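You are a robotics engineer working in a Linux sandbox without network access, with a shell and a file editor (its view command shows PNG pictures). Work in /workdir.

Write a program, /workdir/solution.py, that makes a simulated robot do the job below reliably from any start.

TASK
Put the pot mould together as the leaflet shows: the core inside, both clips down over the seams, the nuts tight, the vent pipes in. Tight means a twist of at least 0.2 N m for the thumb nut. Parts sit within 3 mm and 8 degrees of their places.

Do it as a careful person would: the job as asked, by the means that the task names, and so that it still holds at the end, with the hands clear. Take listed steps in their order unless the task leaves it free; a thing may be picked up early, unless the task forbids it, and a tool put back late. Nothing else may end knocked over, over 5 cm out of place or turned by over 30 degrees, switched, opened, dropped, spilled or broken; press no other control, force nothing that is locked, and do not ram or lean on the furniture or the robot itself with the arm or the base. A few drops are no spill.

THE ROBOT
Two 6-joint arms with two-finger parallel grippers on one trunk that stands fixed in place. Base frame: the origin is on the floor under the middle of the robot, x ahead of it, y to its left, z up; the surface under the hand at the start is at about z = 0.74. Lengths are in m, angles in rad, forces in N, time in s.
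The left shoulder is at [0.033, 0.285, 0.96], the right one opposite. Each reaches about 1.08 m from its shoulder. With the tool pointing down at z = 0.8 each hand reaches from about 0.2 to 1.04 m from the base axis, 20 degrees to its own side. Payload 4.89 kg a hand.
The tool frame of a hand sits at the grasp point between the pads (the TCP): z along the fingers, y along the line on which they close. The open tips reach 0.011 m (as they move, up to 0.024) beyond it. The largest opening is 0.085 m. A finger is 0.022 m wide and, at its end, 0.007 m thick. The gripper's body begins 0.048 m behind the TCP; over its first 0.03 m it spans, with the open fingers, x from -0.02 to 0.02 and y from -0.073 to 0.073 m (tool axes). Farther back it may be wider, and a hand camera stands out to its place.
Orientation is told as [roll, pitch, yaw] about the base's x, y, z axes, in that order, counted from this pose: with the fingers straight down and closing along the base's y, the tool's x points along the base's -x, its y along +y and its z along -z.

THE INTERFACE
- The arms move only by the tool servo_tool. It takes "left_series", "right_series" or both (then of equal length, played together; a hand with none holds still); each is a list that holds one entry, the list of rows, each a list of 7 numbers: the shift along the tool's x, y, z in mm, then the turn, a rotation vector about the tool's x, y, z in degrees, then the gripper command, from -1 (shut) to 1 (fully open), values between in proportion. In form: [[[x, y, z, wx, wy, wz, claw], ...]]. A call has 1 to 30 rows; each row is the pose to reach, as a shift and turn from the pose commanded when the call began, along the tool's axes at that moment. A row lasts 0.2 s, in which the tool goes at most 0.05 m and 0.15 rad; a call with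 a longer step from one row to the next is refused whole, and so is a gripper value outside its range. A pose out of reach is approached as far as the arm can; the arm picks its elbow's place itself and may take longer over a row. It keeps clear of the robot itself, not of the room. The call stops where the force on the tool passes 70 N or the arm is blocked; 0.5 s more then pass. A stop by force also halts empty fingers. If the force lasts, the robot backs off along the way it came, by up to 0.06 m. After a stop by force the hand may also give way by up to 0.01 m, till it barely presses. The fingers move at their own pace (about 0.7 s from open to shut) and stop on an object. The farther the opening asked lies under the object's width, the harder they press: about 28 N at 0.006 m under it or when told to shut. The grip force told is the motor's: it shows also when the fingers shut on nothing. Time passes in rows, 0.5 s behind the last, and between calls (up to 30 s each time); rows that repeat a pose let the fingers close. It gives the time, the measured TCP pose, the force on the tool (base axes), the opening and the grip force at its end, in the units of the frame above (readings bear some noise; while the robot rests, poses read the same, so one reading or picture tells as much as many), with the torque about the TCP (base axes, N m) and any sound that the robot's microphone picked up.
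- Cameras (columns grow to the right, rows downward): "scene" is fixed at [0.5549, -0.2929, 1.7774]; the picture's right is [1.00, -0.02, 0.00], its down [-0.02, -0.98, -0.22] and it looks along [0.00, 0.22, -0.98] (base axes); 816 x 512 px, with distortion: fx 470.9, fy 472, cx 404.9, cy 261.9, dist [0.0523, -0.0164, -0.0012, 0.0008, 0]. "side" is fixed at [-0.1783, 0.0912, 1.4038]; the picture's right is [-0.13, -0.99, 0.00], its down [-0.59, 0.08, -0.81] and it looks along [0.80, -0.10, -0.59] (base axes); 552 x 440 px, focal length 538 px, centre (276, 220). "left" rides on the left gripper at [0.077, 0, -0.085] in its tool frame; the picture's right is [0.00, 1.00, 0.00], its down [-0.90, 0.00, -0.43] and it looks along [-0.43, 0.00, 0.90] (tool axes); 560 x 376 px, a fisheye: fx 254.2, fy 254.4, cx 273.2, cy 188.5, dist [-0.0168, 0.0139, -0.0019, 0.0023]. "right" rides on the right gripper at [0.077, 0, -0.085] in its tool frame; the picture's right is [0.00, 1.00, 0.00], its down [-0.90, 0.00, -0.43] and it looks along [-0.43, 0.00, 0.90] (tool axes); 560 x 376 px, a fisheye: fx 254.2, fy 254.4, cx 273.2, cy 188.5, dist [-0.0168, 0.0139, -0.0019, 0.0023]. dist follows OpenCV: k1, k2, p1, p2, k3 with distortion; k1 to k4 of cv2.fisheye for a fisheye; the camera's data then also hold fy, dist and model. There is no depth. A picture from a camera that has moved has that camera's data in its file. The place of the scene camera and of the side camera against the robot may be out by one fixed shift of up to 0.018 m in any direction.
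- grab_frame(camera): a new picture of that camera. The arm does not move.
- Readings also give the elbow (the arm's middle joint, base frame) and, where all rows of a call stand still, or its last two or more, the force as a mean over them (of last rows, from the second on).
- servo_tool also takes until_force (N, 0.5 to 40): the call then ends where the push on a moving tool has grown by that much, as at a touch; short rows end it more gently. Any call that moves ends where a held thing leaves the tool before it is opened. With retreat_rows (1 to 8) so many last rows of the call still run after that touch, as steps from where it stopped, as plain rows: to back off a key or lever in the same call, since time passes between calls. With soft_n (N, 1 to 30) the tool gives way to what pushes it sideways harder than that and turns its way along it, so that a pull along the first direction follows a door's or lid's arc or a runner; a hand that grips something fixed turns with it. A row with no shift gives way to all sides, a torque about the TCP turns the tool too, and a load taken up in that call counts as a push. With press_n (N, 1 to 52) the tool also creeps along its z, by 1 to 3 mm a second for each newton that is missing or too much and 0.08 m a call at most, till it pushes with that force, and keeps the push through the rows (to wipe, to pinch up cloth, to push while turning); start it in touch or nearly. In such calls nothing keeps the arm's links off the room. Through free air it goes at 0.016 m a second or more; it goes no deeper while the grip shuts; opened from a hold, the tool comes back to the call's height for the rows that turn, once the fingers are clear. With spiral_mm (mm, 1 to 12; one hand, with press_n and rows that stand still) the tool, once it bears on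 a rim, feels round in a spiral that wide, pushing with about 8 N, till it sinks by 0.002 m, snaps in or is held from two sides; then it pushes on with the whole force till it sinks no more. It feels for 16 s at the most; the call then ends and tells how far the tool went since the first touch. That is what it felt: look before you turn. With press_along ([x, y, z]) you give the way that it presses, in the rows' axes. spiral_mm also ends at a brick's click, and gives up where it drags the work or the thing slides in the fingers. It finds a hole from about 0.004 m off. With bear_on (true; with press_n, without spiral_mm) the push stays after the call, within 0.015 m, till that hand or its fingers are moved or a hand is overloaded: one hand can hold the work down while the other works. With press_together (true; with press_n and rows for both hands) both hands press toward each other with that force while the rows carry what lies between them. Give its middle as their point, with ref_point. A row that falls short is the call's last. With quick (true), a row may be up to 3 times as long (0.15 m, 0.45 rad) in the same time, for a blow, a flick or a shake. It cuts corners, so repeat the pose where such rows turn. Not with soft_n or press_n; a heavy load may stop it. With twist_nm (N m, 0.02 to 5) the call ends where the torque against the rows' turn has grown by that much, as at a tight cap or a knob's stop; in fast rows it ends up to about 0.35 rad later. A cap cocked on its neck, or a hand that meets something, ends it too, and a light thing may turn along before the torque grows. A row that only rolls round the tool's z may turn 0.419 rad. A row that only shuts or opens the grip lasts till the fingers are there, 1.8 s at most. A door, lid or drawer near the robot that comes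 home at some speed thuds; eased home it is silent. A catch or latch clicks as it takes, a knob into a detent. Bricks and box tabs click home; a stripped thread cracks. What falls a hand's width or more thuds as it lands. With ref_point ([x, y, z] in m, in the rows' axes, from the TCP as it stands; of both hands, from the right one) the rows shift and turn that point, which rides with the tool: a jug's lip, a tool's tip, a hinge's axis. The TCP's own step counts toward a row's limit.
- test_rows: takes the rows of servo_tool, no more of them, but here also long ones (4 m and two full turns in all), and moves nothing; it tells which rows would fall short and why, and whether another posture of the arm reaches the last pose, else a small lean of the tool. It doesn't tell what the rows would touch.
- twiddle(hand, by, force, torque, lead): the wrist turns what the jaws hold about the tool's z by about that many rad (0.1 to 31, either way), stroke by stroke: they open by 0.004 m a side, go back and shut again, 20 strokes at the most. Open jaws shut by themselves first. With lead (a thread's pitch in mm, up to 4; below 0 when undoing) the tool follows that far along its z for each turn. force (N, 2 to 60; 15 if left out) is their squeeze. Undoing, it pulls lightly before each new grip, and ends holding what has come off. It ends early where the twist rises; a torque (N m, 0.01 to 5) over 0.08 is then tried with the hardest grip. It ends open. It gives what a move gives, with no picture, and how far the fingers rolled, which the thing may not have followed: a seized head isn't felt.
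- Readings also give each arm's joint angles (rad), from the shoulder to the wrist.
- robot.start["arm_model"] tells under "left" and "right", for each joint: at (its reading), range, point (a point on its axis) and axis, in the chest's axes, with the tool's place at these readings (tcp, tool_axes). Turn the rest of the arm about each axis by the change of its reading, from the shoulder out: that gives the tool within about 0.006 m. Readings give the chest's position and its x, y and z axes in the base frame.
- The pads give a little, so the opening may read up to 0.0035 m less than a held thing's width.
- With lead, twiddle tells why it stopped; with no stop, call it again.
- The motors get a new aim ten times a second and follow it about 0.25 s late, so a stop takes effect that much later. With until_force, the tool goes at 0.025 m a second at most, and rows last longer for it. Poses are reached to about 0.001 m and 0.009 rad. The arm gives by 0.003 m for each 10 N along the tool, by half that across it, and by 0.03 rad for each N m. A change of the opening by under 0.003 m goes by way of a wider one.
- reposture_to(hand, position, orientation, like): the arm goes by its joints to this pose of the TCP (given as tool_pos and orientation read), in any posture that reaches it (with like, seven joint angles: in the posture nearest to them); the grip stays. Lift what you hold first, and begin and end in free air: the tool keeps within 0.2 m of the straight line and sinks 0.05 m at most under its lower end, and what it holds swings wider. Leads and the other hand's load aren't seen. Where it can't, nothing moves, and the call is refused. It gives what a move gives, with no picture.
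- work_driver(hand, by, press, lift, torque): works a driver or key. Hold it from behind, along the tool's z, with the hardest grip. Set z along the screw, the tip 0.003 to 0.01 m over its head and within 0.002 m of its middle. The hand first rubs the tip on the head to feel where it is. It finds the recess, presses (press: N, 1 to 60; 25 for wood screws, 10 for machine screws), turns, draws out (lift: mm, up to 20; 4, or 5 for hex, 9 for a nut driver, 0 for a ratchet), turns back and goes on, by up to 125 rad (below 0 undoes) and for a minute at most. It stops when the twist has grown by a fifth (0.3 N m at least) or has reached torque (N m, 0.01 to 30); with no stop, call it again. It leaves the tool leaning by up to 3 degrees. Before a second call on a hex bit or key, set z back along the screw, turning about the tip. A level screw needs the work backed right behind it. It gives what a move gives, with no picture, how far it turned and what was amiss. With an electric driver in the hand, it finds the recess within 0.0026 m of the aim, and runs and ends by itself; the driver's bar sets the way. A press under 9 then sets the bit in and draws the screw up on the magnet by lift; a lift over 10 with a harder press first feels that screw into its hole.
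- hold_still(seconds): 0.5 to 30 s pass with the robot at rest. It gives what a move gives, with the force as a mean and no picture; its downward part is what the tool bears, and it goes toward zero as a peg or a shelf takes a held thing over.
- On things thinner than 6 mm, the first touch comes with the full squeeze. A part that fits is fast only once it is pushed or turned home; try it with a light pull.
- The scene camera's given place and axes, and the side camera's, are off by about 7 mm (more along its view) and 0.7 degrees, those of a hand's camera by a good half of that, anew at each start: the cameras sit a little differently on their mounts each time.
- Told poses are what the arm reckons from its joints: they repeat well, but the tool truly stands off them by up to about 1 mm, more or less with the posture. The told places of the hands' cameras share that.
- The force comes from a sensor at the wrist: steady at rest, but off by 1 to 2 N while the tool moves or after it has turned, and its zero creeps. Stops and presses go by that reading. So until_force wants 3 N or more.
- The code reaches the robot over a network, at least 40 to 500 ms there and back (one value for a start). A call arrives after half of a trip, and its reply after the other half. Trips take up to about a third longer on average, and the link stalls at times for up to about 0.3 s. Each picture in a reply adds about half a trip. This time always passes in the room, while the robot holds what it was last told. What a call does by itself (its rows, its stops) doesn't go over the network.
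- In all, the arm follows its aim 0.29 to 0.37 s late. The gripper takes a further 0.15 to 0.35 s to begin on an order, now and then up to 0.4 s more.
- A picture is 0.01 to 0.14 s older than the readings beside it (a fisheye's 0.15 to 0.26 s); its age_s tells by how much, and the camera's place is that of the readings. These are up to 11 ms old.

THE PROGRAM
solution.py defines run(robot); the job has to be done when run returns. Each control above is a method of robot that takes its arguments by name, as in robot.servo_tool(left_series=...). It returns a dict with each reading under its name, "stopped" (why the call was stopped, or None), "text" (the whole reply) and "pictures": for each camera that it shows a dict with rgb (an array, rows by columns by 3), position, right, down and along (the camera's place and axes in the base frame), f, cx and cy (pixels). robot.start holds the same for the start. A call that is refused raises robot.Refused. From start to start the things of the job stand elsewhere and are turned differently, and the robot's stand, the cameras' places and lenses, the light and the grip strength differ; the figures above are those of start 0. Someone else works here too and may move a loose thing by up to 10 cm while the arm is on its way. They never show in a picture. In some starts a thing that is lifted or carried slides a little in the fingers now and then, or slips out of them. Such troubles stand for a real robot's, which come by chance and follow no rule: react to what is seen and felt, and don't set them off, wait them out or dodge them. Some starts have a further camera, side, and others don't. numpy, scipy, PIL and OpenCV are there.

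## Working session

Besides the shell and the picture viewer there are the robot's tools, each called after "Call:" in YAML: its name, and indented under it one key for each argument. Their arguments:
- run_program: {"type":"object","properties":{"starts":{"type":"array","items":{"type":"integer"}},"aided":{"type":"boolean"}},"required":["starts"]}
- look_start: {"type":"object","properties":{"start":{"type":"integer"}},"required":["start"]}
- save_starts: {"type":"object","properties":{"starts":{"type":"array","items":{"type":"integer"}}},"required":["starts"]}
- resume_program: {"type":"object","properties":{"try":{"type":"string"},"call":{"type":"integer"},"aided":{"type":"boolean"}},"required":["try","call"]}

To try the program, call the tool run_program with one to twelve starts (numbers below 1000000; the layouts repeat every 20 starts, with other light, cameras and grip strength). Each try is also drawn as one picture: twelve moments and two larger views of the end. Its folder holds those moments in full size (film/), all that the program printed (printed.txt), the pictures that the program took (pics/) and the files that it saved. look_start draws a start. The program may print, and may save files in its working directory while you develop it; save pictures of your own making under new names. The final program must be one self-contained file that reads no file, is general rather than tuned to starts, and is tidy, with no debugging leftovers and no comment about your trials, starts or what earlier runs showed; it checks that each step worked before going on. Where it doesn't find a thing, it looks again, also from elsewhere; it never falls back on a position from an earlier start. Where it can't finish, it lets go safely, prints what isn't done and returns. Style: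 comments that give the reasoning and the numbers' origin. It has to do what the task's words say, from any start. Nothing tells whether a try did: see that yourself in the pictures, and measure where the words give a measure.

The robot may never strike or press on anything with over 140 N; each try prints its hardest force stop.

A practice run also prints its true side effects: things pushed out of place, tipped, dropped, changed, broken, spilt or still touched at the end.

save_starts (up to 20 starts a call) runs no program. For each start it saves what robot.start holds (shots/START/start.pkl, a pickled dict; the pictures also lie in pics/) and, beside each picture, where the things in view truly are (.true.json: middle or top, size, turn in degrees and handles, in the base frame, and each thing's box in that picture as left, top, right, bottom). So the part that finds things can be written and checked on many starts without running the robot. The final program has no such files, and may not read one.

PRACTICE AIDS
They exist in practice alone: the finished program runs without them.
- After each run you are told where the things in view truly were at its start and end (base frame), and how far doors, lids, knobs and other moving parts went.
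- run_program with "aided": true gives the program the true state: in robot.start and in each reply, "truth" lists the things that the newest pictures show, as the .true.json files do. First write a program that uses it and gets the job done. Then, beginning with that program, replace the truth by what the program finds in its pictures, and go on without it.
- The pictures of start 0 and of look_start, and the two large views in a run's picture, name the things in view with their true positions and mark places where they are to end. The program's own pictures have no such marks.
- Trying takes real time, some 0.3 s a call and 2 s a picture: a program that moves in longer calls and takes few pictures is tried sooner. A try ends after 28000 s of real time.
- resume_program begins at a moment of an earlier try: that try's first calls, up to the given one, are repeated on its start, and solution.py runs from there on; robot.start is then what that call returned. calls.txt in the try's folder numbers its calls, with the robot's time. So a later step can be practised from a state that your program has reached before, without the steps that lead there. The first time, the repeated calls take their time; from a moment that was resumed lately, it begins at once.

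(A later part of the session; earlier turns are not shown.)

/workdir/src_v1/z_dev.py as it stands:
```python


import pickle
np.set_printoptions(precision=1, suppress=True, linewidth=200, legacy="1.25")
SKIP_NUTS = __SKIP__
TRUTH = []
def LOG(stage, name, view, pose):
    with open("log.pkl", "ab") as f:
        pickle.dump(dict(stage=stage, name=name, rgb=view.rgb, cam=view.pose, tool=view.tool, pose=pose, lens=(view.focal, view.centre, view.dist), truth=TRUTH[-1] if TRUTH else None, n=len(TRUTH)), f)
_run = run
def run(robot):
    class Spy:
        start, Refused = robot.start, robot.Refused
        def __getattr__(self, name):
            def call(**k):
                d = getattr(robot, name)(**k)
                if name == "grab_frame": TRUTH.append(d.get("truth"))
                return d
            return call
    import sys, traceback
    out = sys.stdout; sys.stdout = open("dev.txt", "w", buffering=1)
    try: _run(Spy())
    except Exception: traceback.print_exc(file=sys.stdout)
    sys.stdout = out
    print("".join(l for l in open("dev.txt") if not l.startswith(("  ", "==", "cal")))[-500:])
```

View /workdir/runs/009_start44/film.png

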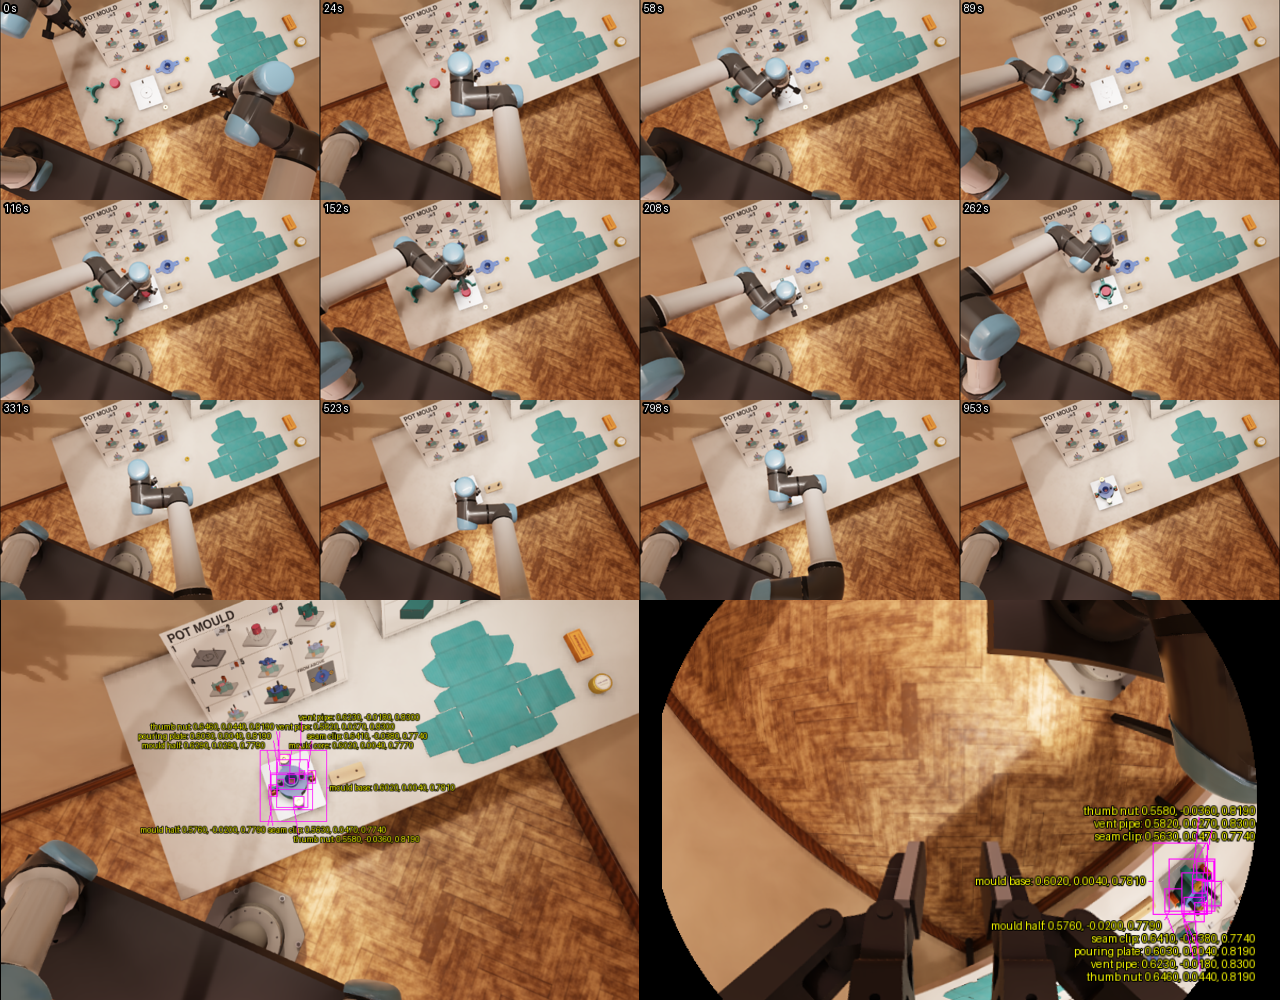

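```bash
cd /workdir && ls && wc -l src/* src_v1/* && cat build.py && cat src/a_geom.py src/b_shape.py
```

```text
__pycache__
build.py
cal2.pkl
data.py
dev.py
dimfit.py
lg.py
m1.py
m2.py
mock.py
mont.py
pics
pv.py
runs
shots
show_starts.py
sm.py
solution.py
src
src_v1
start0
t_find.py
tl.py
v
x1.pkl
xlib.py
    77 src/a_geom.py
   135 src/b_shape.py
    33 src/c_models.py
     7 src/c_models0.py
   151 src/d_view.py
   149 src/e_arm.py
   114 src/f_fall.py
   249 src/f_find.py
   464 src/g_job.py
    89 src/x_exp.py
    17 src/x_survey.py
    25 src/z_dev.py
    64 src_v1/a_geom.py
   131 src_v1/b_shape.py
    33 src_v1/c_models.py
     7 src_v1/c_models0.py
   151 src_v1/d_view.py
   149 src_v1/e_arm.py
   224 src_v1/f_find.py
   464 src_v1/g_job.py
    89 src_v1/x_exp.py
    17 src_v1/x_survey.py
    25 src_v1/z_dev.py
  2864 total
import sys,re
mode=sys.argv[1] if len(sys.argv)>1 else 'final'
s=''.join(open(f'/workdir/src/{n}.py').read() for n in ('a_geom','b_shape','c_models','d_view','e_arm','f_find','f_fall','f_plan','g_job'))
if mode=='final': s=''.join(l for l in s.splitlines(True) if not l.rstrip().endswith('#dev'))
else: s+=open('/workdir/src/z_dev.py').read().replace('__SKIP__',str(mode=='skip'))
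open('/workdir/solution.py','w').write(s); compile(s,'s','exec'); print(mode,len(s.splitlines()),'lines')
import itertools
import math

import cv2
import numpy as np
from scipy import ndimage
from scipy.optimize import least_squares
from scipy.spatial.transform import Rotation

# ---------------------------------------------------------------- poses (4 x 4, mm)

TABLE = 740.0  # height of the table top, from the task


def shift(x=0.0, y=0.0, z=0.0):
    pose = np.eye(4)
    pose[:3, 3] = x, y, z
    return pose


def turn(x=0.0, y=0.0, z=0.0):
    """The pose turned by this rotation vector."""
    pose = np.eye(4)
    pose[:3, :3] = Rotation.from_rotvec([x, y, z]).as_matrix()
    return pose


def nudge(six):
    """Three shifts and a rotation vector as one pose."""
    return shift(*six[:3]) @ turn(*six[3:])


def at_height(pose, z):
    return shift(z=z - pose[2, 3]) @ pose


def aligning(vector, target):
    """The least turn that brings one direction onto another."""
    return turn(*Rotation.align_vectors([target], [vector])[0].as_rotvec())


def inv(pose):
    return np.linalg.inv(pose)


def carry(pose, points):
    return np.asarray(points, float) @ pose[:3, :3].T + pose[:3, 3]


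def place_of(pose):
    return pose[:3, 3].copy()


def yaw_of(pose):
    return math.atan2(pose[1, 0], pose[0, 0])


def tilt_of(pose):
    return math.acos(np.clip(pose[2, 2], -1, 1))


def turn_of(pose):
    return Rotation.from_matrix(pose[:3, :3]).as_rotvec()


def wrap(angle):
    return (angle + math.pi) % math.tau - math.pi


def norm(vector):
    return float(np.linalg.norm(vector))


def unit(vectors):
    return vectors / np.maximum(np.linalg.norm(vectors, axis=-1, keepdims=True), 1e-9)


# ---------------------------------------------------------------- shapes


def arc(radius, start=0.0, end=math.tau, at=(0.0, 0.0)):
    angles = np.linspace(start, end, max(4, int(abs(end - start) * 7)))
    return np.c_[np.cos(angles), np.sin(angles)] * radius + at


def ring(radius, at=(0.0, 0.0)):
    return arc(radius, at=at)[:-1]


def bore(radius, at=(0.0, 0.0)):
    """A hole: its outline runs clockwise, so that its wall faces inward."""
    return ring(radius, at)[::-1]


def is_solid(outline):
    return cv2.contourArea(np.float32(outline[:, :2]), True) > 0


def slab(half_x, half_y, corner):
    signs = ((1, 1), (-1, 1), (-1, -1), (1, -1))
    return np.vstack([arc(corner, k * math.pi / 2, (k + 1) * math.pi / 2,
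                          (sx * (half_x - corner), sy * (half_y - corner)))
                      for k, (sx, sy) in enumerate(signs)])


def along(a, b, spacing):
    """Evenly spread points on the line from a to b."""
    count = max(1, round(norm(b - a) / spacing))
    return a + np.outer((np.arange(count) + 0.5) / count, b - a)


def prism(outline, low, high):
    return (low, outline), (high, outline)


class Shape:
    """A solid made of walls, each a stack of (height, outline) from the bottom up.

    It tells which of its edges a camera sees, and what it hides.
    """

    CELL = 0.5  # mm, of the maps of its lower and upper surface

    def __init__(self, *walls, spacing=1.5):
        stacks = [np.array([np.c_[outline, np.full(len(outline), z)] for z, outline in wall]) for wall in walls]
        self.walls = [stack[k:k + 2] for stack in stacks for k in range(len(stack) - 1)]
        self.solids = [wall for wall in self.walls if is_solid(wall[0])]
        self.corners = np.vstack([rim for stack in stacks for rim in stack])
        self.low, self.high = self.corners.min(0), self.corners.max(0)
        self.middle = (self.low + self.high) / 2
        self.radius = np.linalg.norm(self.corners - self.middle, axis=1).max()
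        self.edges = np.vstack([self._sample_edges(stack, spacing) for stack in stacks])
        self._map_surfaces()
        self._sample_skin()

    @staticmethod
    def _sample_edges(stack, spacing):
        """Points on a wall's edges, each with its direction and the normals of its two faces."""
        rows = []
        faces = unit(np.cross(np.roll(stack, -1, 1)[:-1] - stack[:-1], np.diff(stack, axis=0)))
        cap = np.broadcast_to((0, 0, 1), faces[0].shape)
        for rim, below, above in zip(stack, (-cap, *faces), (*faces, cap)):
            closed = np.vstack([rim, rim[:1]])
            run = np.r_[0, np.cumsum(np.linalg.norm(np.diff(closed, axis=0), axis=1))]
            for s in np.arange(spacing / 2, run[-1], spacing):
                k = np.searchsorted(run, s) - 1
                way = unit(closed[k + 1] - closed[k])
                rows.append(np.r_[closed[k] + way * (s - run[k]), way, below[k], above[k]])
        for lower, upper, face in zip(stack, stack[1:], faces):
            for k, (a, b) in enumerate(zip(lower, upper)):
                rows += [np.r_[p, unit(b - a), face[k], face[k - 1]] for p in along(a, b, spacing)]
        return np.array(rows)

    def _map_surfaces(self):
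        size = np.ceil((self.high - self.low)[:2] / self.CELL).astype(int) + 3
        self.under, self.over = np.full(size, np.inf), np.full(size, -np.inf)
        for lower, upper in self.walls:
            for f in np.linspace(0, 1, 9):
                rim = lower + f * (upper - lower)
                cells = np.zeros(size, np.uint8)
                outline = ((rim[:, :2] - self.low[:2]) / self.CELL + 1)[:, ::-1]
                cv2.fillPoly(cells, [np.round(outline * 16).astype(np.int32)], 1, shift=4)
                if is_solid(lower):
                    inside = cv2.erode(cells, np.ones((3, 3), np.uint8)) > 0
                    self.under[inside] = np.minimum(self.under[inside], rim[0, 2])
                    self.over[inside] = np.maximum(self.over[inside], rim[0, 2])
                elif lower[0, 2] > 0:
                    self.over[cells > 0] = np.minimum(self.over[cells > 0], lower[0, 2])
                else:
                    self.under[cells > 0] = np.maximum(self.under[cells > 0], upper[0, 2])
        self.volume = np.maximum(self.over - self.under, 0).sum() * self.CELL ** 2

    def _sample_skin(self):
        """Points spread over its whole surface."""
        step = self.grain = max(1.5, self.radius / 16)
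        grid = np.stack(np.meshgrid(*(np.arange(a + 0.7, b, step) for a, b in zip(self.low, self.high))), -1)
        grid = grid.reshape(-1, 3)[self.holds(grid.reshape(-1, 3))]
        buried = np.all([self.holds(grid + way * step) for way in (*np.eye(3), *-np.eye(3))], 0)
        self.skin = grid[~buried]
        self.outside = np.vstack([self.skin, self.edges[::3, :3]])

    def holds(self, points):
        """Which of these points lie inside."""
        cell = np.rint((points[..., :2] - self.low[:2]) / self.CELL + 1).astype(int)
        i = np.clip(cell[..., 0], 0, self.over.shape[0] - 1)
        j = np.clip(cell[..., 1], 0, self.over.shape[1] - 1)
        return (points[..., 2] > self.under[i, j] + 0.2) & (points[..., 2] < self.over[i, j] - 0.2)

    def hides(self, points, eye):
        """Which of these points it hides from the eye (both in its own frame)."""
        rays = unit(eye - points)
        with np.errstate(divide="ignore", invalid="ignore"):
            ends = np.stack([(self.low - points) / rays, (self.high - points) / rays])
        near = np.maximum(np.nanmax(ends.min(0), axis=1), 0.5)
        far = np.minimum(np.nanmin(ends.max(0), axis=1), np.linalg.norm(eye - points, axis=1))
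        hidden = near < far
        if hidden.any():
            depth = np.linspace(near[hidden], far[hidden], 80).T[..., None]
            hidden[hidden] = self.holds(points[hidden, None] + depth * rays[hidden, None]).any(1)
        return hidden

    def seen_edges(self, eye):
        """Points on creases and outlines that the eye sees, with their directions."""
        rays = eye - self.edges[:, :3]
        first = (rays * self.edges[:, 6:9]).sum(1) > 0
        second = (rays * self.edges[:, 9:12]).sum(1) > 0
        crease = (self.edges[:, 6:9] * self.edges[:, 9:12]).sum(1) < 0.85
        edges = self.edges[(first != second) | (first & crease)]
        edges = edges[~self.hides(edges[:, :3], eye)]
        return edges[:, :3], edges[:, 3:6]
```

```bash
cd /workdir && cat src/c_models.py src/d_view.py
```

```text
def half_outline():
    side = np.vstack([[[72, 10]], arc(41, math.asin(10 / 41), math.acos(2.9 / 41)),
                      [[2.9, 49], [5.8, 59], [0, 59]]])
    return np.vstack([side, arc(34.3, math.pi / 2, -math.pi / 2), side[::-1] * (1, -1)])


def clip_outline(lead_in):
    jaw = np.array([[7.1 + lead_in, 3.3 + lead_in], [3.9 + lead_in, -7.4], [11, -7.4], [11, 7.4]])
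    return np.vstack([jaw, jaw[::-1] * (-1, 1)])


def plate_outline():
    reach = math.asin(13 / 41.8)
    side = np.vstack([arc(6, 0, math.pi / 2, (67, 7)), arc(41.8, reach, math.pi - reach),
                      arc(6, math.pi / 2, math.pi, (-67, 7))])
    return np.vstack([side, -side])


# Sizes in mm, measured by fitting these shapes to close-ups. Each part's origin is on its
# underside: the halves' on the pot's axis, the others' in their middle.
STUDS = ((60, 0), (-60, 0))
VENTS = ((0, 30), (0, -30))
BASE = Shape(prism(slab(85, 72, 8), 0, 14), prism(ring(33.9), 14, 18), ((18, ring(4.7)), (36, ring(4.3))),
             *((*prism(ring(3.9, at), 14, 80.7), (82.7, ring(3, at))) for at in STUDS), spacing=2)
CORE = Shape(((0, ring(27.1)), (35.2, ring(25.6)), (38, ring(23.9))), prism(bore(6.5), 0, 20))
HALF = Shape(prism(half_outline(), 0, 50), prism(bore(4.75, STUDS[0]), 0, 50))
CLIP = Shape(((0, clip_outline(1.5)), *prism(clip_outline(0), 3, 37), (40, clip_outline(1.5))), spacing=1)
PLATE = Shape(prism(plate_outline(), 0, 8), prism(ring(19), 8, 30), prism(bore(16.4), 20, 30),
              *(prism(bore(4.7, at), 0, 8) for at in STUDS), *(prism(bore(3.4, at), 0, 8) for at in VENTS))
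NUT = Shape(prism(ring(9), 0, 5.4), prism(ring(13), 5.4, 15), prism(bore(4.3), 0, 15), spacing=1)
PIPE = Shape(((0, ring(2.2)), (8, ring(3))), prism(ring(5.8), 8, 53), spacing=1)
RACK = Shape(prism(slab(50, 22, 6), 0, 20))
# ---------------------------------------------------------------- pictures


class View:
    """One picture with its camera. `told` is the camera's pose as the robot tells it."""

    def __init__(self, picture, mount=None):
        self.rgb = np.asarray(picture["rgb"])
        axes = np.array([picture["right"], picture["down"], picture["along"]], float).T
        self.told = shift(*np.array(picture["position"]) * 1000)
        self.told[:3, :3] = Rotation.from_matrix(axes).as_matrix()
        self.pose = self.told if mount is None else self.told @ mount
        self.focal = np.array([picture["f"], picture.get("fy", picture["f"])], float)
        self.centre = np.array([picture["cx"], picture["cy"]], float)
        self.fisheye = picture.get("model") == "fisheye"
        self.dist = np.array(picture.get("dist", np.zeros(5)), float)
        self.size = np.array(self.rgb.shape[1::-1])
        self.smooth = cv2.GaussianBlur(self.rgb.astype(np.float32), (0, 0), 0.6)
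        self.screens = []  # (shape, pose) of what is known to stand in the way
        self._tones = None

    def tones(self):
        """Hue (degrees), saturation and brightness, with the pale table taken as white."""
        if self._tones is None:
            high, low = self.smooth.max(2), self.smooth.min(2)
            pale = (low > 0.62 * high) & (high > 110)
            white = np.median(self.smooth[pale], 0) if pale.any() else 200
            self._tones = cv2.split(cv2.cvtColor(np.float32(self.smooth / white), cv2.COLOR_RGB2HSV))
        return self._tones

    def lens(self, points):
        """Pixels of points given in the camera's frame."""
        k = self.dist
        if self.fisheye:
            r = np.maximum(np.hypot(points[..., 0], points[..., 1]), 1e-9)
            a = np.arctan2(r, points[..., 2])
            s = a * a
            flat = points[..., :2] * (a * (1 + s * (k[0] + s * (k[1] + s * (k[2] + s * k[3])))) / r)[..., None]
        else:
            flat = np.clip(points[..., :2] / np.maximum(points[..., 2:], 1.0), -1.3, 1.3)
            x, y = flat[..., 0], flat[..., 1]
            s = x * x + y * y
            flat = flat * (1 + s * (k[0] + s * (k[1] + s * k[4])))[..., None] + np.stack(
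                [2 * k[2] * x * y + k[3] * (s + 2 * x * x), k[2] * (s + 2 * y * y) + 2 * k[3] * x * y], -1)
        return flat * self.focal + self.centre

    def pixels(self, points):
        return self.lens(carry(inv(self.pose), points))

    def ground(self, pixels, height):
        """Where the rays through these pixels meet a level plane."""
        camera = np.array([[self.focal[0], 0, self.centre[0]], [0, self.focal[1], self.centre[1]], [0, 0, 1]])
        undo = cv2.fisheye.undistortPoints if self.fisheye else cv2.undistortPoints
        flat = undo(np.asarray(pixels, float).reshape(-1, 1, 2), camera, self.dist)[:, 0]
        rays = np.c_[flat, np.ones(len(flat))] @ self.pose[:3, :3].T
        eye = place_of(self.pose)
        return eye + rays * ((height - eye[2]) / np.minimum(rays[:, 2], -1e-3))[:, None]

    def inside(self, pixels, margin=3):
        good = ((pixels > margin) & (pixels < self.size - 1 - margin)).all(-1)
        if self.fisheye:  # its round field ends about 1.08 rad from the axis
            good &= np.linalg.norm((pixels - self.centre) / self.focal, axis=-1) < 1.05
        return good

    def sample(self, image, pixels):
        flat = pixels.reshape(-1, pixels.shape[-2], 2).astype(np.float32)
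        values = cv2.remap(image, flat, None, cv2.INTER_CUBIC, borderMode=cv2.BORDER_REPLICATE)
        return values.reshape(pixels.shape[:-1] + image.shape[2:])

    def open_to(self, points, others=()):
        """Which of these points are in the picture and not behind something known."""
        good = self.inside(self.pixels(points))
        for shape, pose in (*self.screens, *others):
            back = inv(pose)
            good[good] = ~shape.hides(carry(back, points[good]), carry(back, place_of(self.pose)))
        return good


class Trace:
    """The edges of one shape as one picture shows them near a guessed pose."""

    def __init__(self, view, shape, pose, others, reach):
        self.view = view
        points, ways = shape.seen_edges(carry(inv(pose), place_of(view.pose)))
        at = view.pixels(carry(pose, points))
        tangent = view.pixels(carry(pose, points + ways)) - at
        scale = view.focal[0] / np.linalg.norm(carry(pose, points) - place_of(view.pose), axis=1)
        # An edge that points at the camera has no direction in the picture.
        keep = view.open_to(carry(pose, points), others) & (np.linalg.norm(tangent, axis=1) > 0.3 * scale)
        self.points, at, tangent = points[keep], at[keep], unit(tangent[keep])
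        self.normal = tangent[:, ::-1] * (1, -1)
        self.target, self.weight = at, np.zeros(len(at))
        if len(at):
            self._search(at, tangent, reach)

    def _search(self, at, tangent, reach):
        """Takes for each point the strongest change of colour across its edge, nearer ones first."""
        steps = np.arange(-reach - 1, reach + 1.01, 0.25)
        line = at[:, None] + steps[:, None] * self.normal[:, None]
        profile = sum(self.view.sample(self.view.smooth, line + s * tangent[:, None]) for s in (-1, 0, 1)) / 3
        slope = np.linalg.norm(profile[:, 4:] - profile[:, :-4], axis=2)
        steps = steps[2:-2]
        mid = slope[:, 1:-1]
        peaks = (mid >= slope[:, :-2]) & (mid > slope[:, 2:])
        merit = peaks * np.minimum(mid, 25 + 0.2 * mid) * np.exp(-(steps[1:-1] / reach) ** 2)
        k, rows = merit.argmax(1) + 1, np.arange(len(at))
        a, b, c = slope[rows, k - 1], slope[rows, k], slope[rows, k + 1]
        offset = steps[k] + 0.125 * (a - c) / np.minimum(a - 2 * b + c, -1e-6)
        # Grain alone gives slopes of up to about 4 grey levels a pixel.
        self.weight = np.clip((b - 4) / 14, 0, 1) * (merit.max(1) > 0)
        self.target = at + np.where(self.weight > 0, offset, 0)[:, None] * self.normal

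    def misses(self, camera, pose):
        """Pixels by which each edge point misses its match."""
        return ((self.view.lens(carry(inv(camera) @ pose, self.points)) - self.target) * self.normal).sum(1)


def fit(stage, spread, reaches=(5, 3, 2, 1.5, 1.5)):
    """Moves shapes (and cameras) till their edges lie on those in the pictures.

    stage(x) lists (view, camera pose, [(shape, pose), ...]) for the unknowns x, which start at
    zero and are expected within `spread`. Returns x, each shape's share of matched edges and
    the number of edge points that were in view.
    """
    spread = np.asarray(spread, float)
    x = np.zeros(len(spread))
    for reach in reaches:
        traces = []
        for view, camera, things in stage(x):
            view.pose = camera
            traces += [Trace(view, shape, pose, things[:k] + things[k + 1:], reach)
                       for k, (shape, pose) in enumerate(things)]
        strength = np.concatenate([trace.weight for trace in traces])

        def misses(at):
            pairs = [(camera, pose) for _, camera, things in stage(at) for _, pose in things]
            return np.concatenate([trace.misses(*pair) for trace, pair in zip(traces, pairs)])

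        miss = misses(x)
        slopes = np.stack([(misses(x + step) - miss) / 1e-3 for step in np.diag(spread * 1e-3)], 1)
        change = np.zeros(len(x))
        for width in (reach, reach / 2, reach / 3, reach / 3):
            # Neighbouring points share their errors, so each counts as one of 0.7 px.
            weight = strength / (1 + ((miss + slopes @ change) / width) ** 2) ** 2 / 0.7 ** 2
            change = -np.linalg.solve(slopes.T @ (slopes * weight[:, None]) + np.eye(len(x)),
                                      slopes.T @ (miss * weight) + x / spread)
        x = x + change * spread
    matched = (np.abs(misses(x)) < 0.8) * np.minimum(2 * strength, 1)
    return x, float(matched.mean()) if len(matched) else 0.0, len(matched)
```

```bash
cd /workdir && cat src/e_arm.py src/f_find.py
```

```text
# ---------------------------------------------------------------- arms

DOWN = turn(y=math.pi)  # the tool with its fingers straight down and no yaw
WRIST = 2.85  # the last joint turns 3.05 rad either way; the rest is margin


class Trouble(Exception):
    """A step did not work; it may be tried again."""


def upright(x, y, z, yaw):
    return shift(x, y, z) @ turn(z=yaw) @ DOWN


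def claw_for(width):
    return float(np.clip(width / 42.5 - 1, -1, 1))


def tip_reach(width):
    """How far the tips stand beyond the TCP: they swing on 57 mm links, from 24 mm to 11 mm."""
    return math.sqrt(57 ** 2 - (width / 2 - 5.5) ** 2) - 33


def hand_boxes(width):
    """The hand as boxes (low corner, high corner) in the tool's frame."""
    tip, gap = tip_reach(width), width / 2
    boxes = [((-42, -42, -260), (42, 42, -75)),  # body and wrist
             ((40, -16, -112), (95, 16, -68)),  # camera
             ((-68, -18, -135), (-40, 18, -90))]  # plug at the back
    for low, high in (((-11, gap, tip - 14), (11, gap + 8, tip)),  # finger, from the tip up
                      ((-11, gap, tip - 38), (11, gap + 15, tip - 14)),
                      ((-19, max(gap - 4, 4), -78), (19, 52 + gap / 2, tip - 38))):
        boxes += [(low, high), ((low[0], -high[1], low[2]), (high[0], -low[1], high[2]))]
    return np.array(boxes, float)


class Box:
    """A box as a screen in front of a camera."""

    def __init__(self, low, high):
        self.low, self.high = low, high

    def hides(self, points, eye):
        with np.errstate(divide="ignore", invalid="ignore"):
            ends = np.stack([self.low - points, self.high - points]) / (eye - points)
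        return np.maximum(np.nanmax(ends.min(0), axis=1), 0) < np.minimum(np.nanmin(ends.max(0), axis=1), 1)


class Arm:
    def __init__(self, robot, name):
        self.robot, self.name = robot, name
        self.side = 1 if name == "left" else -1
        self.reply = robot.start
        self.aim = self.pose()  # the commanded pose, from which rows count
        self.claw = 1.0
        self.lens_on_tool = inv(self.aim) @ View(robot.start["pictures"][name]).told
        self.mount = np.eye(4)  # the camera's true pose, from its told one
        self.off_centre = 0.0  # where along the tool's y the fingers were last seen to meet
        self.root = np.array(robot.start["arm_model"][name]["point"][0][:2]) * 1000

    def read(self, what):
        return np.array(self.reply[f"{self.name}_{what}"], float)

    def pose(self):
        pose = shift(*self.read("tool_pos") * 1000)
        pose[:3, :3] = Rotation.from_euler("xyz", self.read("orientation")).as_matrix()
        return pose @ DOWN

    def width(self):
        return float(self.read("gripper_width")) * 1000

    def heading(self, place):
        """The yaw at which the wrist is in the middle of its range; it sits 133 mm beside the arm."""
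        x, y = place[:2] - self.root
        return math.atan2(y, x) + self.side * math.asin(min(1, 133 / math.hypot(x, y)))

    def angles(self, pose):
        """A pose's lean (about the level axes, as yawed) and its yaw within the wrist's range."""
        turned = pose @ DOWN
        x, y, z, w = Rotation.from_matrix(turned[:3, :3]).as_quat()
        heading = self.heading(place_of(pose))
        yaw = heading + wrap(2 * math.atan2(z, w) - heading)
        return np.r_[turn_of(turn(z=-yaw) @ turned)[:2], yaw]

    def wrist(self, pose):
        return self.angles(pose)[2] - self.heading(place_of(pose))

    def line(self, start, end, step):
        """Poses from one to the other, never turning through the wrist's end stop."""
        a, b = (np.r_[place_of(pose), self.angles(pose)] for pose in (start, end))
        count = int(max(norm((b - a)[:3]) / step, (norm((b - a)[3:5]) + abs((b - a)[5])) / 0.14)) + 1
        return [shift(*p[:3]) @ turn(z=p[5]) @ turn(*p[3:5]) @ DOWN for p in np.linspace(a, b, count + 1)[1:]]

    def play(self, poses, **options):
        """Runs through these poses. Returns why it stopped, if it did."""
        for first in range(0, len(poses), 30):
            batch = poses[first:first + 30]
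            steps = [inv(self.aim) @ pose for pose in batch]
            rows = [[*map(float, place_of(s)), *map(float, np.degrees(turn_of(s))), self.claw] for s in steps]
            self.reply = self.robot.servo_tool(**{f"{self.name}_series": [rows]}, **options)
            lag = inv(batch[-1]) @ self.pose()
            if self.reply["stopped"] or norm(place_of(lag)) > 2.5 or norm(turn_of(lag)) > 0.02:
                self.aim = self.pose()
                if "left the tool" in (self.reply["stopped"] or ""):
                    raise Trouble("the part slipped out of the fingers")
                return self.reply["stopped"] or "it fell short"
            # Joints stick by a fraction of a millimetre either way, so one reading tells only a
            # little about where the commanded pose is.
            self.aim = batch[-1] @ nudge(0.3 * np.r_[place_of(lag), turn_of(lag)])
        return None

    def go(self, *targets, step=35, halts=True):
        """Through free air, by way of these poses. Halting at each keeps it from cutting corners."""
        for _ in range(3):
            poses = [self.aim]
            for target in targets:
                if norm(place_of(inv(poses[-1]) @ target)) > 0.05 or norm(turn_of(inv(poses[-1]) @ target)) > 1e-3:
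                    upward = bool(target[2, 3] > poses[-1][2, 3] + 5)
                    poses += self.line(poses[-1], target, step) + [target] * (halts or upward)
            why = self.play(poses[1:] + [targets[-1]] * (not halts or len(poses) == 1))
            if not why:
                return
            if self.reply["stopped"] or norm(place_of(self.aim) - place_of(targets[-1])) > 10:
                break
            targets = targets[-1:]
        raise Trouble(f"the {self.name} hand did not arrive: {why}")

    def touch(self, target, force):
        """Goes gently toward a pose; True if it met something on the way."""
        return bool(self.play(self.line(self.aim, target, 5) + [target], until_force=force))

    def press(self, force, **options):
        """Pushes straight down."""
        down = [float(v) for v in -self.aim[2, :3]]
        self.play([self.aim] * 3, press_n=force, press_along=down, **options)
        self.aim = self.pose()

    def grip(self, width):
        self.claw = claw_for(width)
        self.play([self.aim])

    def look(self):
        view = View(self.robot.grab_frame(camera=self.name)["pictures"][self.name], self.mount)
        view.tool, view.opening = view.told @ inv(self.lens_on_tool), self.width()
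        view.screens = [(Box(low - (1, 0, 1), high + (1, 0, 1)), view.tool)
                        for low, high in hand_boxes(self.width())[3:]]
        return view



# ---------------------------------------------------------------- the parts


X, Y, Z = np.eye(3)


class Kind:
    """One kind of thing, with what is needed to find, hold and fit it.

    hue: its range of hues in degrees (None: black). vivid: saturations at which to cut it out.
    foot: its height as laid out. alike: the turns that leave it as it was, but for those of a round part.
    grip: the tool in its frame. width: what the fingers then span.
    seat: its place in the base's frame; a half turn gives the other one.
    entry: the height of its foot over the table at which it meets its pin, stud, seam or hole.
    pinches: other places to hold it by when it has fallen, as (middle, line of closing, width).
    downs: its directions that may point down when it is set on the table other than upright.
    """

    def __init__(self, name, shape, hue, vivid, *, foot=0, is_round=False, alike=(), count=1,
                 grip=None, width=0, seat=None, entry=0, pinches=(), downs=()):
        self.name, self.shape, self.hue, self.vivid = name, shape, hue, vivid
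        self.foot, self.is_round, self.alike, self.count = foot, is_round, (turn(), *alike), count
        self.grip, self.width, self.seat, self.entry = grip, width, seat, entry
        self.pinches, self.downs = pinches, downs

    def masks(self, view):
        """The pixels that have its colour, cut more and more strictly."""
        hue, vivid, bright = view.tones()
        if self.hue is None:  # the other parts' shady sides are as dark, but keep their colour
            return [(bright < level) & (vivid < 0.6) for level in (0.5, 0.35)]
        tinted = ((hue - self.hue[0]) % 360 < (self.hue[1] - self.hue[0]) % 360) & (bright > 0.08)
        glare = False
        if self.shape is NUT:  # brass mirrors the lamp, and then outshines the table round it
            small = cv2.resize(np.uint8(np.clip(bright * 160, 0, 255)), None, fx=0.25, fy=0.25)
            glare = bright > cv2.resize(cv2.medianBlur(small, 31), tuple(view.size)) / 160 + 0.12
        return [tinted & (vivid > level) | glare for level in self.vivid]

    def same(self, pose, other, distance, angle):
        """Whether these two poses of it differ by less than so many mm and rad."""
        steps = [inv(other) @ pose @ alike for alike in self.alike]
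        return any(norm(carry(step, self.shape.middle) - self.shape.middle) < distance
                   and (tilt_of(step) if self.is_round else norm(turn_of(step))) < angle for step in steps)

    def spins(self, count):
        return [turn(z=math.tau * k / count) for k in range(count if self.is_round else 1)]


# The grips keep the finger tips off the table and off whatever stands next to the seat. A half is
# held by its lug, right over the stud, so that pressing it down does not turn it in the fingers.
STEPS = (
    Kind("core", CORE, (325, 5), (0.3,), is_round=True,
         grip=upright(0, 0, 30, 0), width=52.5, seat=shift(z=18), entry=36,
         pinches=(((0, 0, 19), Y, 52.5), ((0, 0, 19), Z, 38)), downs=((1, 0, 0.04), (-1, 0, 0.04))),
    Kind("half", HALF, (135, 195), (0.2,), alike=(shift(z=50) @ turn(x=math.pi),), count=2,
         grip=upright(58, 0, 38, 0), width=20, seat=shift(0.3, 0, 14), entry=82.7,
         pinches=[*(((58, 0, z), Y, 20) for z in (10, 25, 40)), ((58, 0, 25), Z, 50),
                  *(((37.6 * math.cos(a), 37.6 * math.sin(a), z), (math.cos(a), math.sin(a), 0), 7.5)
                    for a in (-1, -0.7, 0.7, 1) for z in (8, 42))],
         downs=(-X, (49, 66, 0), (49, -66, 0))),
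    Kind("clip", CLIP, (3, 29), (0.3, 0.45), alike=(shift(z=40) @ turn(y=math.pi),), count=2,
         grip=upright(0, 0, 32, math.pi / 2), width=21.5, seat=shift(0, 56.7, 14), entry=64,
         pinches=[((0, 0, z), way, width) for z in (10, 20, 30) for way, width in ((X, 21.5), (Y, 14.8))],
         downs=(X, -X, Y, -Y)),
    # The plate has no side to lie on; let go while it leans on its rim, it drops onto its underside.
    Kind("plate", PLATE, (208, 250), (0.25,), alike=(turn(z=math.pi),),
         grip=upright(0, 0, 34, 0), width=36, seat=shift(z=64), entry=82.7,
         pinches=[*(((0, 0, 22), (math.cos(a), math.sin(a), 0), 36) for a in np.arange(4) * math.pi / 4),
                  *(((x, 0, 4), way, width) for x in (-60, 60) for way, width in ((Y, 26), (Z, 8))),
                  *(((0, y, 4), Z, 8) for y in (-33, 33))],
         downs=[Z, *((x * lean, y * lean, -1) for x, y in ((1, 0), (-1, 0), (0, 1), (0, -1)) for lean in (0.8, 2.7))]),
    Kind("nut", NUT, (26, 90), (0.3, 0.5), is_round=True, count=2,
         grip=upright(0, 0, 26.5, 0), width=26, seat=shift(*STUDS[0], 72), entry=82.7,
         pinches=(((0, 0, 8), Y, 26), ((0, 0, 12), Y, 26), ((0, 0, 7.5), Z, 15)), downs=(X, -X)),
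    Kind("pipe", PIPE, None, (), foot=12, is_round=True, count=2,
         grip=upright(0, 0, 57, 0), width=12, seat=shift(*VENTS[0], 64), entry=72,
         pinches=[((0, 0, z), Y, 11.6) for z in (18, 32, 45)], downs=(X, -X)),
)
PIPE_RACK = Kind("rack", RACK, (27, 68), (0.12, 0.17, 0.24, 0.33))
RACK_HOLES = (shift(28, 0, 12), shift(-28, 0, 12))


class Thing:
    """A thing where it was seen. guesses: the poses that would explain the sight, best first."""

    def __init__(self, kind, guesses, score=1.0):
        self.kind, self.guesses, self.pose, self.score = kind, guesses, guesses[0], score

    def middle(self):
        return carry(self.pose, self.kind.shape.middle)

    def body(self):
        return self.kind.shape, self.pose


class Hold:
    """How a part sits in the fingers. The camera rides with them, so its edges keep their pixels unless it slides."""

    def __init__(self, view, part, width):
        self.part, self.width = part, width
        self.first = self.pose = inv(view.tool) @ part.pose
        trace = Trace(view, *part.body(), (), 2)
        clear = trace.weight > 0.3
        self.points, self.normal = carry(self.first, trace.points[clear]), trace.normal[clear]
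        self.offset = (trace.target - view.pixels(carry(part.pose, trace.points)))[clear]
        self.sharpest = self._sharpness(view, [np.eye(4)])[0]

    def _sharpness(self, view, slides):
        """For each slide, how clearly the picture has edges where the part's would then be."""
        at = np.array([view.pixels(carry(view.tool @ slide, self.points)) for slide in slides]) + self.offset
        tones = np.array([view.sample(view.smooth, at + step * self.normal) for step in (-2, -1, -0.5, 0.5, 1, 2)])
        before, on, after = np.linalg.norm(tones[1::2] - tones[::2], axis=-1)
        return (np.maximum(on - np.maximum(before, after), 0) / (on + 6)).mean(1)

    def follow(self, view):
        """A part slides downward, or turns between the pads about 5 mm from their tips."""
        pivot, down = shift(z=tip_reach(self.width) - 5), -view.tool[2, :3]
        slides = [shift(*down * drop) @ pivot @ turn(y=angle) @ inv(pivot)
                  for drop in np.arange(-2, 16, 0.3) for angle in np.arange(-0.2, 0.2, 0.006)]
        sharpness = self._sharpness(view, slides)
        k = sharpness.argmax(); print("   in hand", place_of(slides[k] @ self.first) - place_of(self.first), round(math.degrees(turn_of(slides[k])[1]), 1), round(sharpness[k] / self.sharpest, 2))  #dev
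        if sharpness.max() > 0.45 * self.sharpest:
            self.pose = slides[sharpness.argmax()] @ self.first


# ---------------------------------------------------------------- finding things


def silhouette(view, shape, pose, corner, zoom, size):
    """The shape as the camera sees it, in a square window of the picture."""
    mask = np.zeros((size, size), np.uint8)
    for wall in shape.solids:
        lower, upper = np.int32((view.pixels(carry(pose, wall)) - corner) * zoom * 16)
        for face in (lower, upper, *np.stack([lower, upper, np.roll(upper, 1, 0), np.roll(lower, 1, 0)], 1)):
            cv2.fillPoly(mask, [face], 1, shift=4)
    return mask


def centre_of(mask):
    moments = cv2.moments(np.uint8(mask), True)
    return np.array([moments["m10"], moments["m01"]]) / max(moments["m00"], 1)


def explain(view, kind, rests, outline):
    """The thing that would show as this patch of the picture, scored by how well they overlap."""
    shape, size = kind.shape, 128
    middle, radius = cv2.minEnclosingCircle(outline)
    distance = norm(view.ground(middle, TABLE + shape.middle[2])[0] - place_of(view.pose))
    expected = shape.radius * view.focal[0] / distance
    if not 0.5 * expected < radius < 1.4 * expected:
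        return None
    zoom = 40 / max(expected, radius)
    corner = np.array(middle) - size / 2 / zoom
    window = np.array([[zoom, 0, -corner[0] * zoom], [0, zoom, -corner[1] * zoom]])
    solid = cv2.drawContours(np.zeros(view.rgb.shape[:2], np.uint8), [outline], 0, 255, -1)
    patch = np.uint8(cv2.warpAffine(solid, window, (size, size)) > 127)
    # A loose part has bare table round it; a knot in the floor or a piece of a drawing has not.
    rim = cv2.dilate(patch, np.ones((25, 25))) > cv2.dilate(patch, np.ones((15, 15)))
    _, vivid, bright = (cv2.warpAffine(tone, window, (size, size))[rim] for tone in view.tones())
    if np.mean(((vivid < 0.3) | (shape is PIPE)) & (bright > 0.4)) < 0.4:
        return None
    guesses = []
    for rest in rests:
        centre = carry(rest, shape.middle)
        x, y, height = view.ground(middle, TABLE + centre[2])[0]
        tries = []
        for yaw in np.arange(0, math.tau, math.tau if kind.is_round and abs(rest[2, 2]) > 0.99 else math.pi / 12):
            pose = shift(x, y, TABLE) @ turn(z=yaw) @ shift(*-centre[:2]) @ rest
            drawn = silhouette(view, shape, pose, corner, zoom, size)
            centres = np.array([centre_of(drawn), centre_of(patch)])
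            drawn = np.roll(drawn, np.int32(np.round(centres[1] - centres[0]))[::-1], (0, 1))
            start, end = view.ground(centres / zoom + corner, height)
            tries.append(((drawn & patch).sum() / (drawn | patch).sum(), shift(*end - start) @ pose))
            if patch.sum() < 0.25 * drawn.sum():
                break
        peaks = [this for k, this in enumerate(tries) if tries[k - 1][0] <= this[0] >= tries[(k + 1) % len(tries)][0]]
        guesses += sorted(peaks, key=lambda guess: -guess[0])[:4]
    guesses.sort(key=lambda guess: -guess[0])
    best = guesses[0][0]
    # A shadow or a glint can spoil the overlap, so the upright pose always stays in the running.
    return Thing(kind, [pose for overlap, pose in guesses if overlap > best - 0.18 or pose[2, 2] > 0.99], best)


def sightings(view, kind, rests, near, within):
    """The things of this kind that the picture shows within so many mm of a place, best first."""
    found = []
    for mask in kind.masks(view):
        for outline in cv2.findContours(np.uint8(mask), cv2.RETR_LIST, cv2.CHAIN_APPROX_NONE)[0]:
            middle = outline[:, 0].mean(0)
            if (cv2.contourArea(outline, True) < -8 and view.inside(middle, 8)
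                    and norm((view.ground(middle, TABLE + 20)[0] - near)[:2]) < within):
                found.append(explain(view, kind, rests, outline))
    things = []
    for thing in sorted((thing for thing in found if thing and thing.score > 0.45), key=lambda t: -t.score):
        if all(norm(thing.middle() - other.middle()) > 12 for other in things):
            things.append(thing)
    return things


def colour_share(view, kind, pose, others=()):
    """Of the surface that the camera should see of a part there, the share that has its colour."""
    eye = carry(inv(pose), place_of(view.pose))
    skin = kind.shape.skin
    points = carry(pose, skin[~kind.shape.hides(skin + 4 * unit(eye - skin), eye)])
    columns, rows = np.int32(np.round(view.pixels(points[view.open_to(points, others)]))).T
    return float(kind.masks(view)[0][rows, columns].mean()) if len(rows) > 10 else 0.0


def flat(pose, x):
    """The pose moved over the table: two shifts and a turn about the upright through it."""
    return shift(*place_of(pose) + (x[0], x[1], 0)) @ turn(z=x[2]) @ shift(*-place_of(pose)) @ pose


def locate(view, bodies, spread, reaches=(8, 5, 3, 2, 1.5, 1.5)):
    """Slides these bodies over the table as one till they match the picture.

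    Returns the first one's pose, the share of edges matched and the number of edge points in view.
    """
    first, camera = bodies[0][1], view.pose
    back = inv(first)
    x, match, count = fit(lambda x: [(view, camera, [(shape, flat(first, x) @ back @ pose) for shape, pose in bodies])],
                          spread, reaches)
    return flat(first, x), match, count


def base_sightings(view):
    """Likely poses of the base, each with a score. It mirrors the room, so only its outline tells it."""
    cell = 2.5
    xs, ys = np.arange(150, 1000, cell), np.arange(-500, 500, cell)
    pixels = view.pixels(np.stack(np.broadcast_arrays(xs[None], ys[:, None], TABLE + 14), -1))
    top = view.sample(view.smooth, pixels).mean(2)
    slope = (cv2.Sobel(top, -1, 1, 0) + 1j * cv2.Sobel(top, -1, 0, 1)) / 8 * view.inside(pixels)
    # Squaring the slope makes an edge count the same whichever of its sides is the darker.
    edges = ndimage.gaussian_filter(slope ** 2 / (np.abs(slope) ** 2 + 3 ** 2), 0.8)
    # The upper rims of the slab and of its round boss.
    rims = BASE.edges[(BASE.edges[:, 11] == 1) & (BASE.edges[:, 2] < 20)]
    yaws, scores = np.arange(0, math.pi, 0.06), []
    for yaw in yaws:
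        at = np.int32(np.round(carry(turn(z=yaw), rims[:, :3])[:, :2] / cell)) + 46
        kernel = np.zeros((93, 93), complex)
        np.add.at(kernel, (at[:, 1], at[:, 0]), ((rims[:, 6] + 1j * rims[:, 7]) * np.exp(1j * yaw)) ** 2)
        scores.append(sum(cv2.filter2D(np.float32(part(edges)), -1, np.float32(part(kernel)))
                          for part in (np.real, np.imag)) / len(rims))
    best, which, found = np.max(scores, 0), np.argmax(scores, 0), []
    for _ in range(3):
        row, column = np.unravel_index(best.argmax(), best.shape)
        found.append((float(best.max()), shift(xs[column], ys[row], TABLE) @ turn(z=yaws[which[row, column]])))
        cv2.circle(best, (int(column), int(row)), 20, 0, -1)
    return found
```

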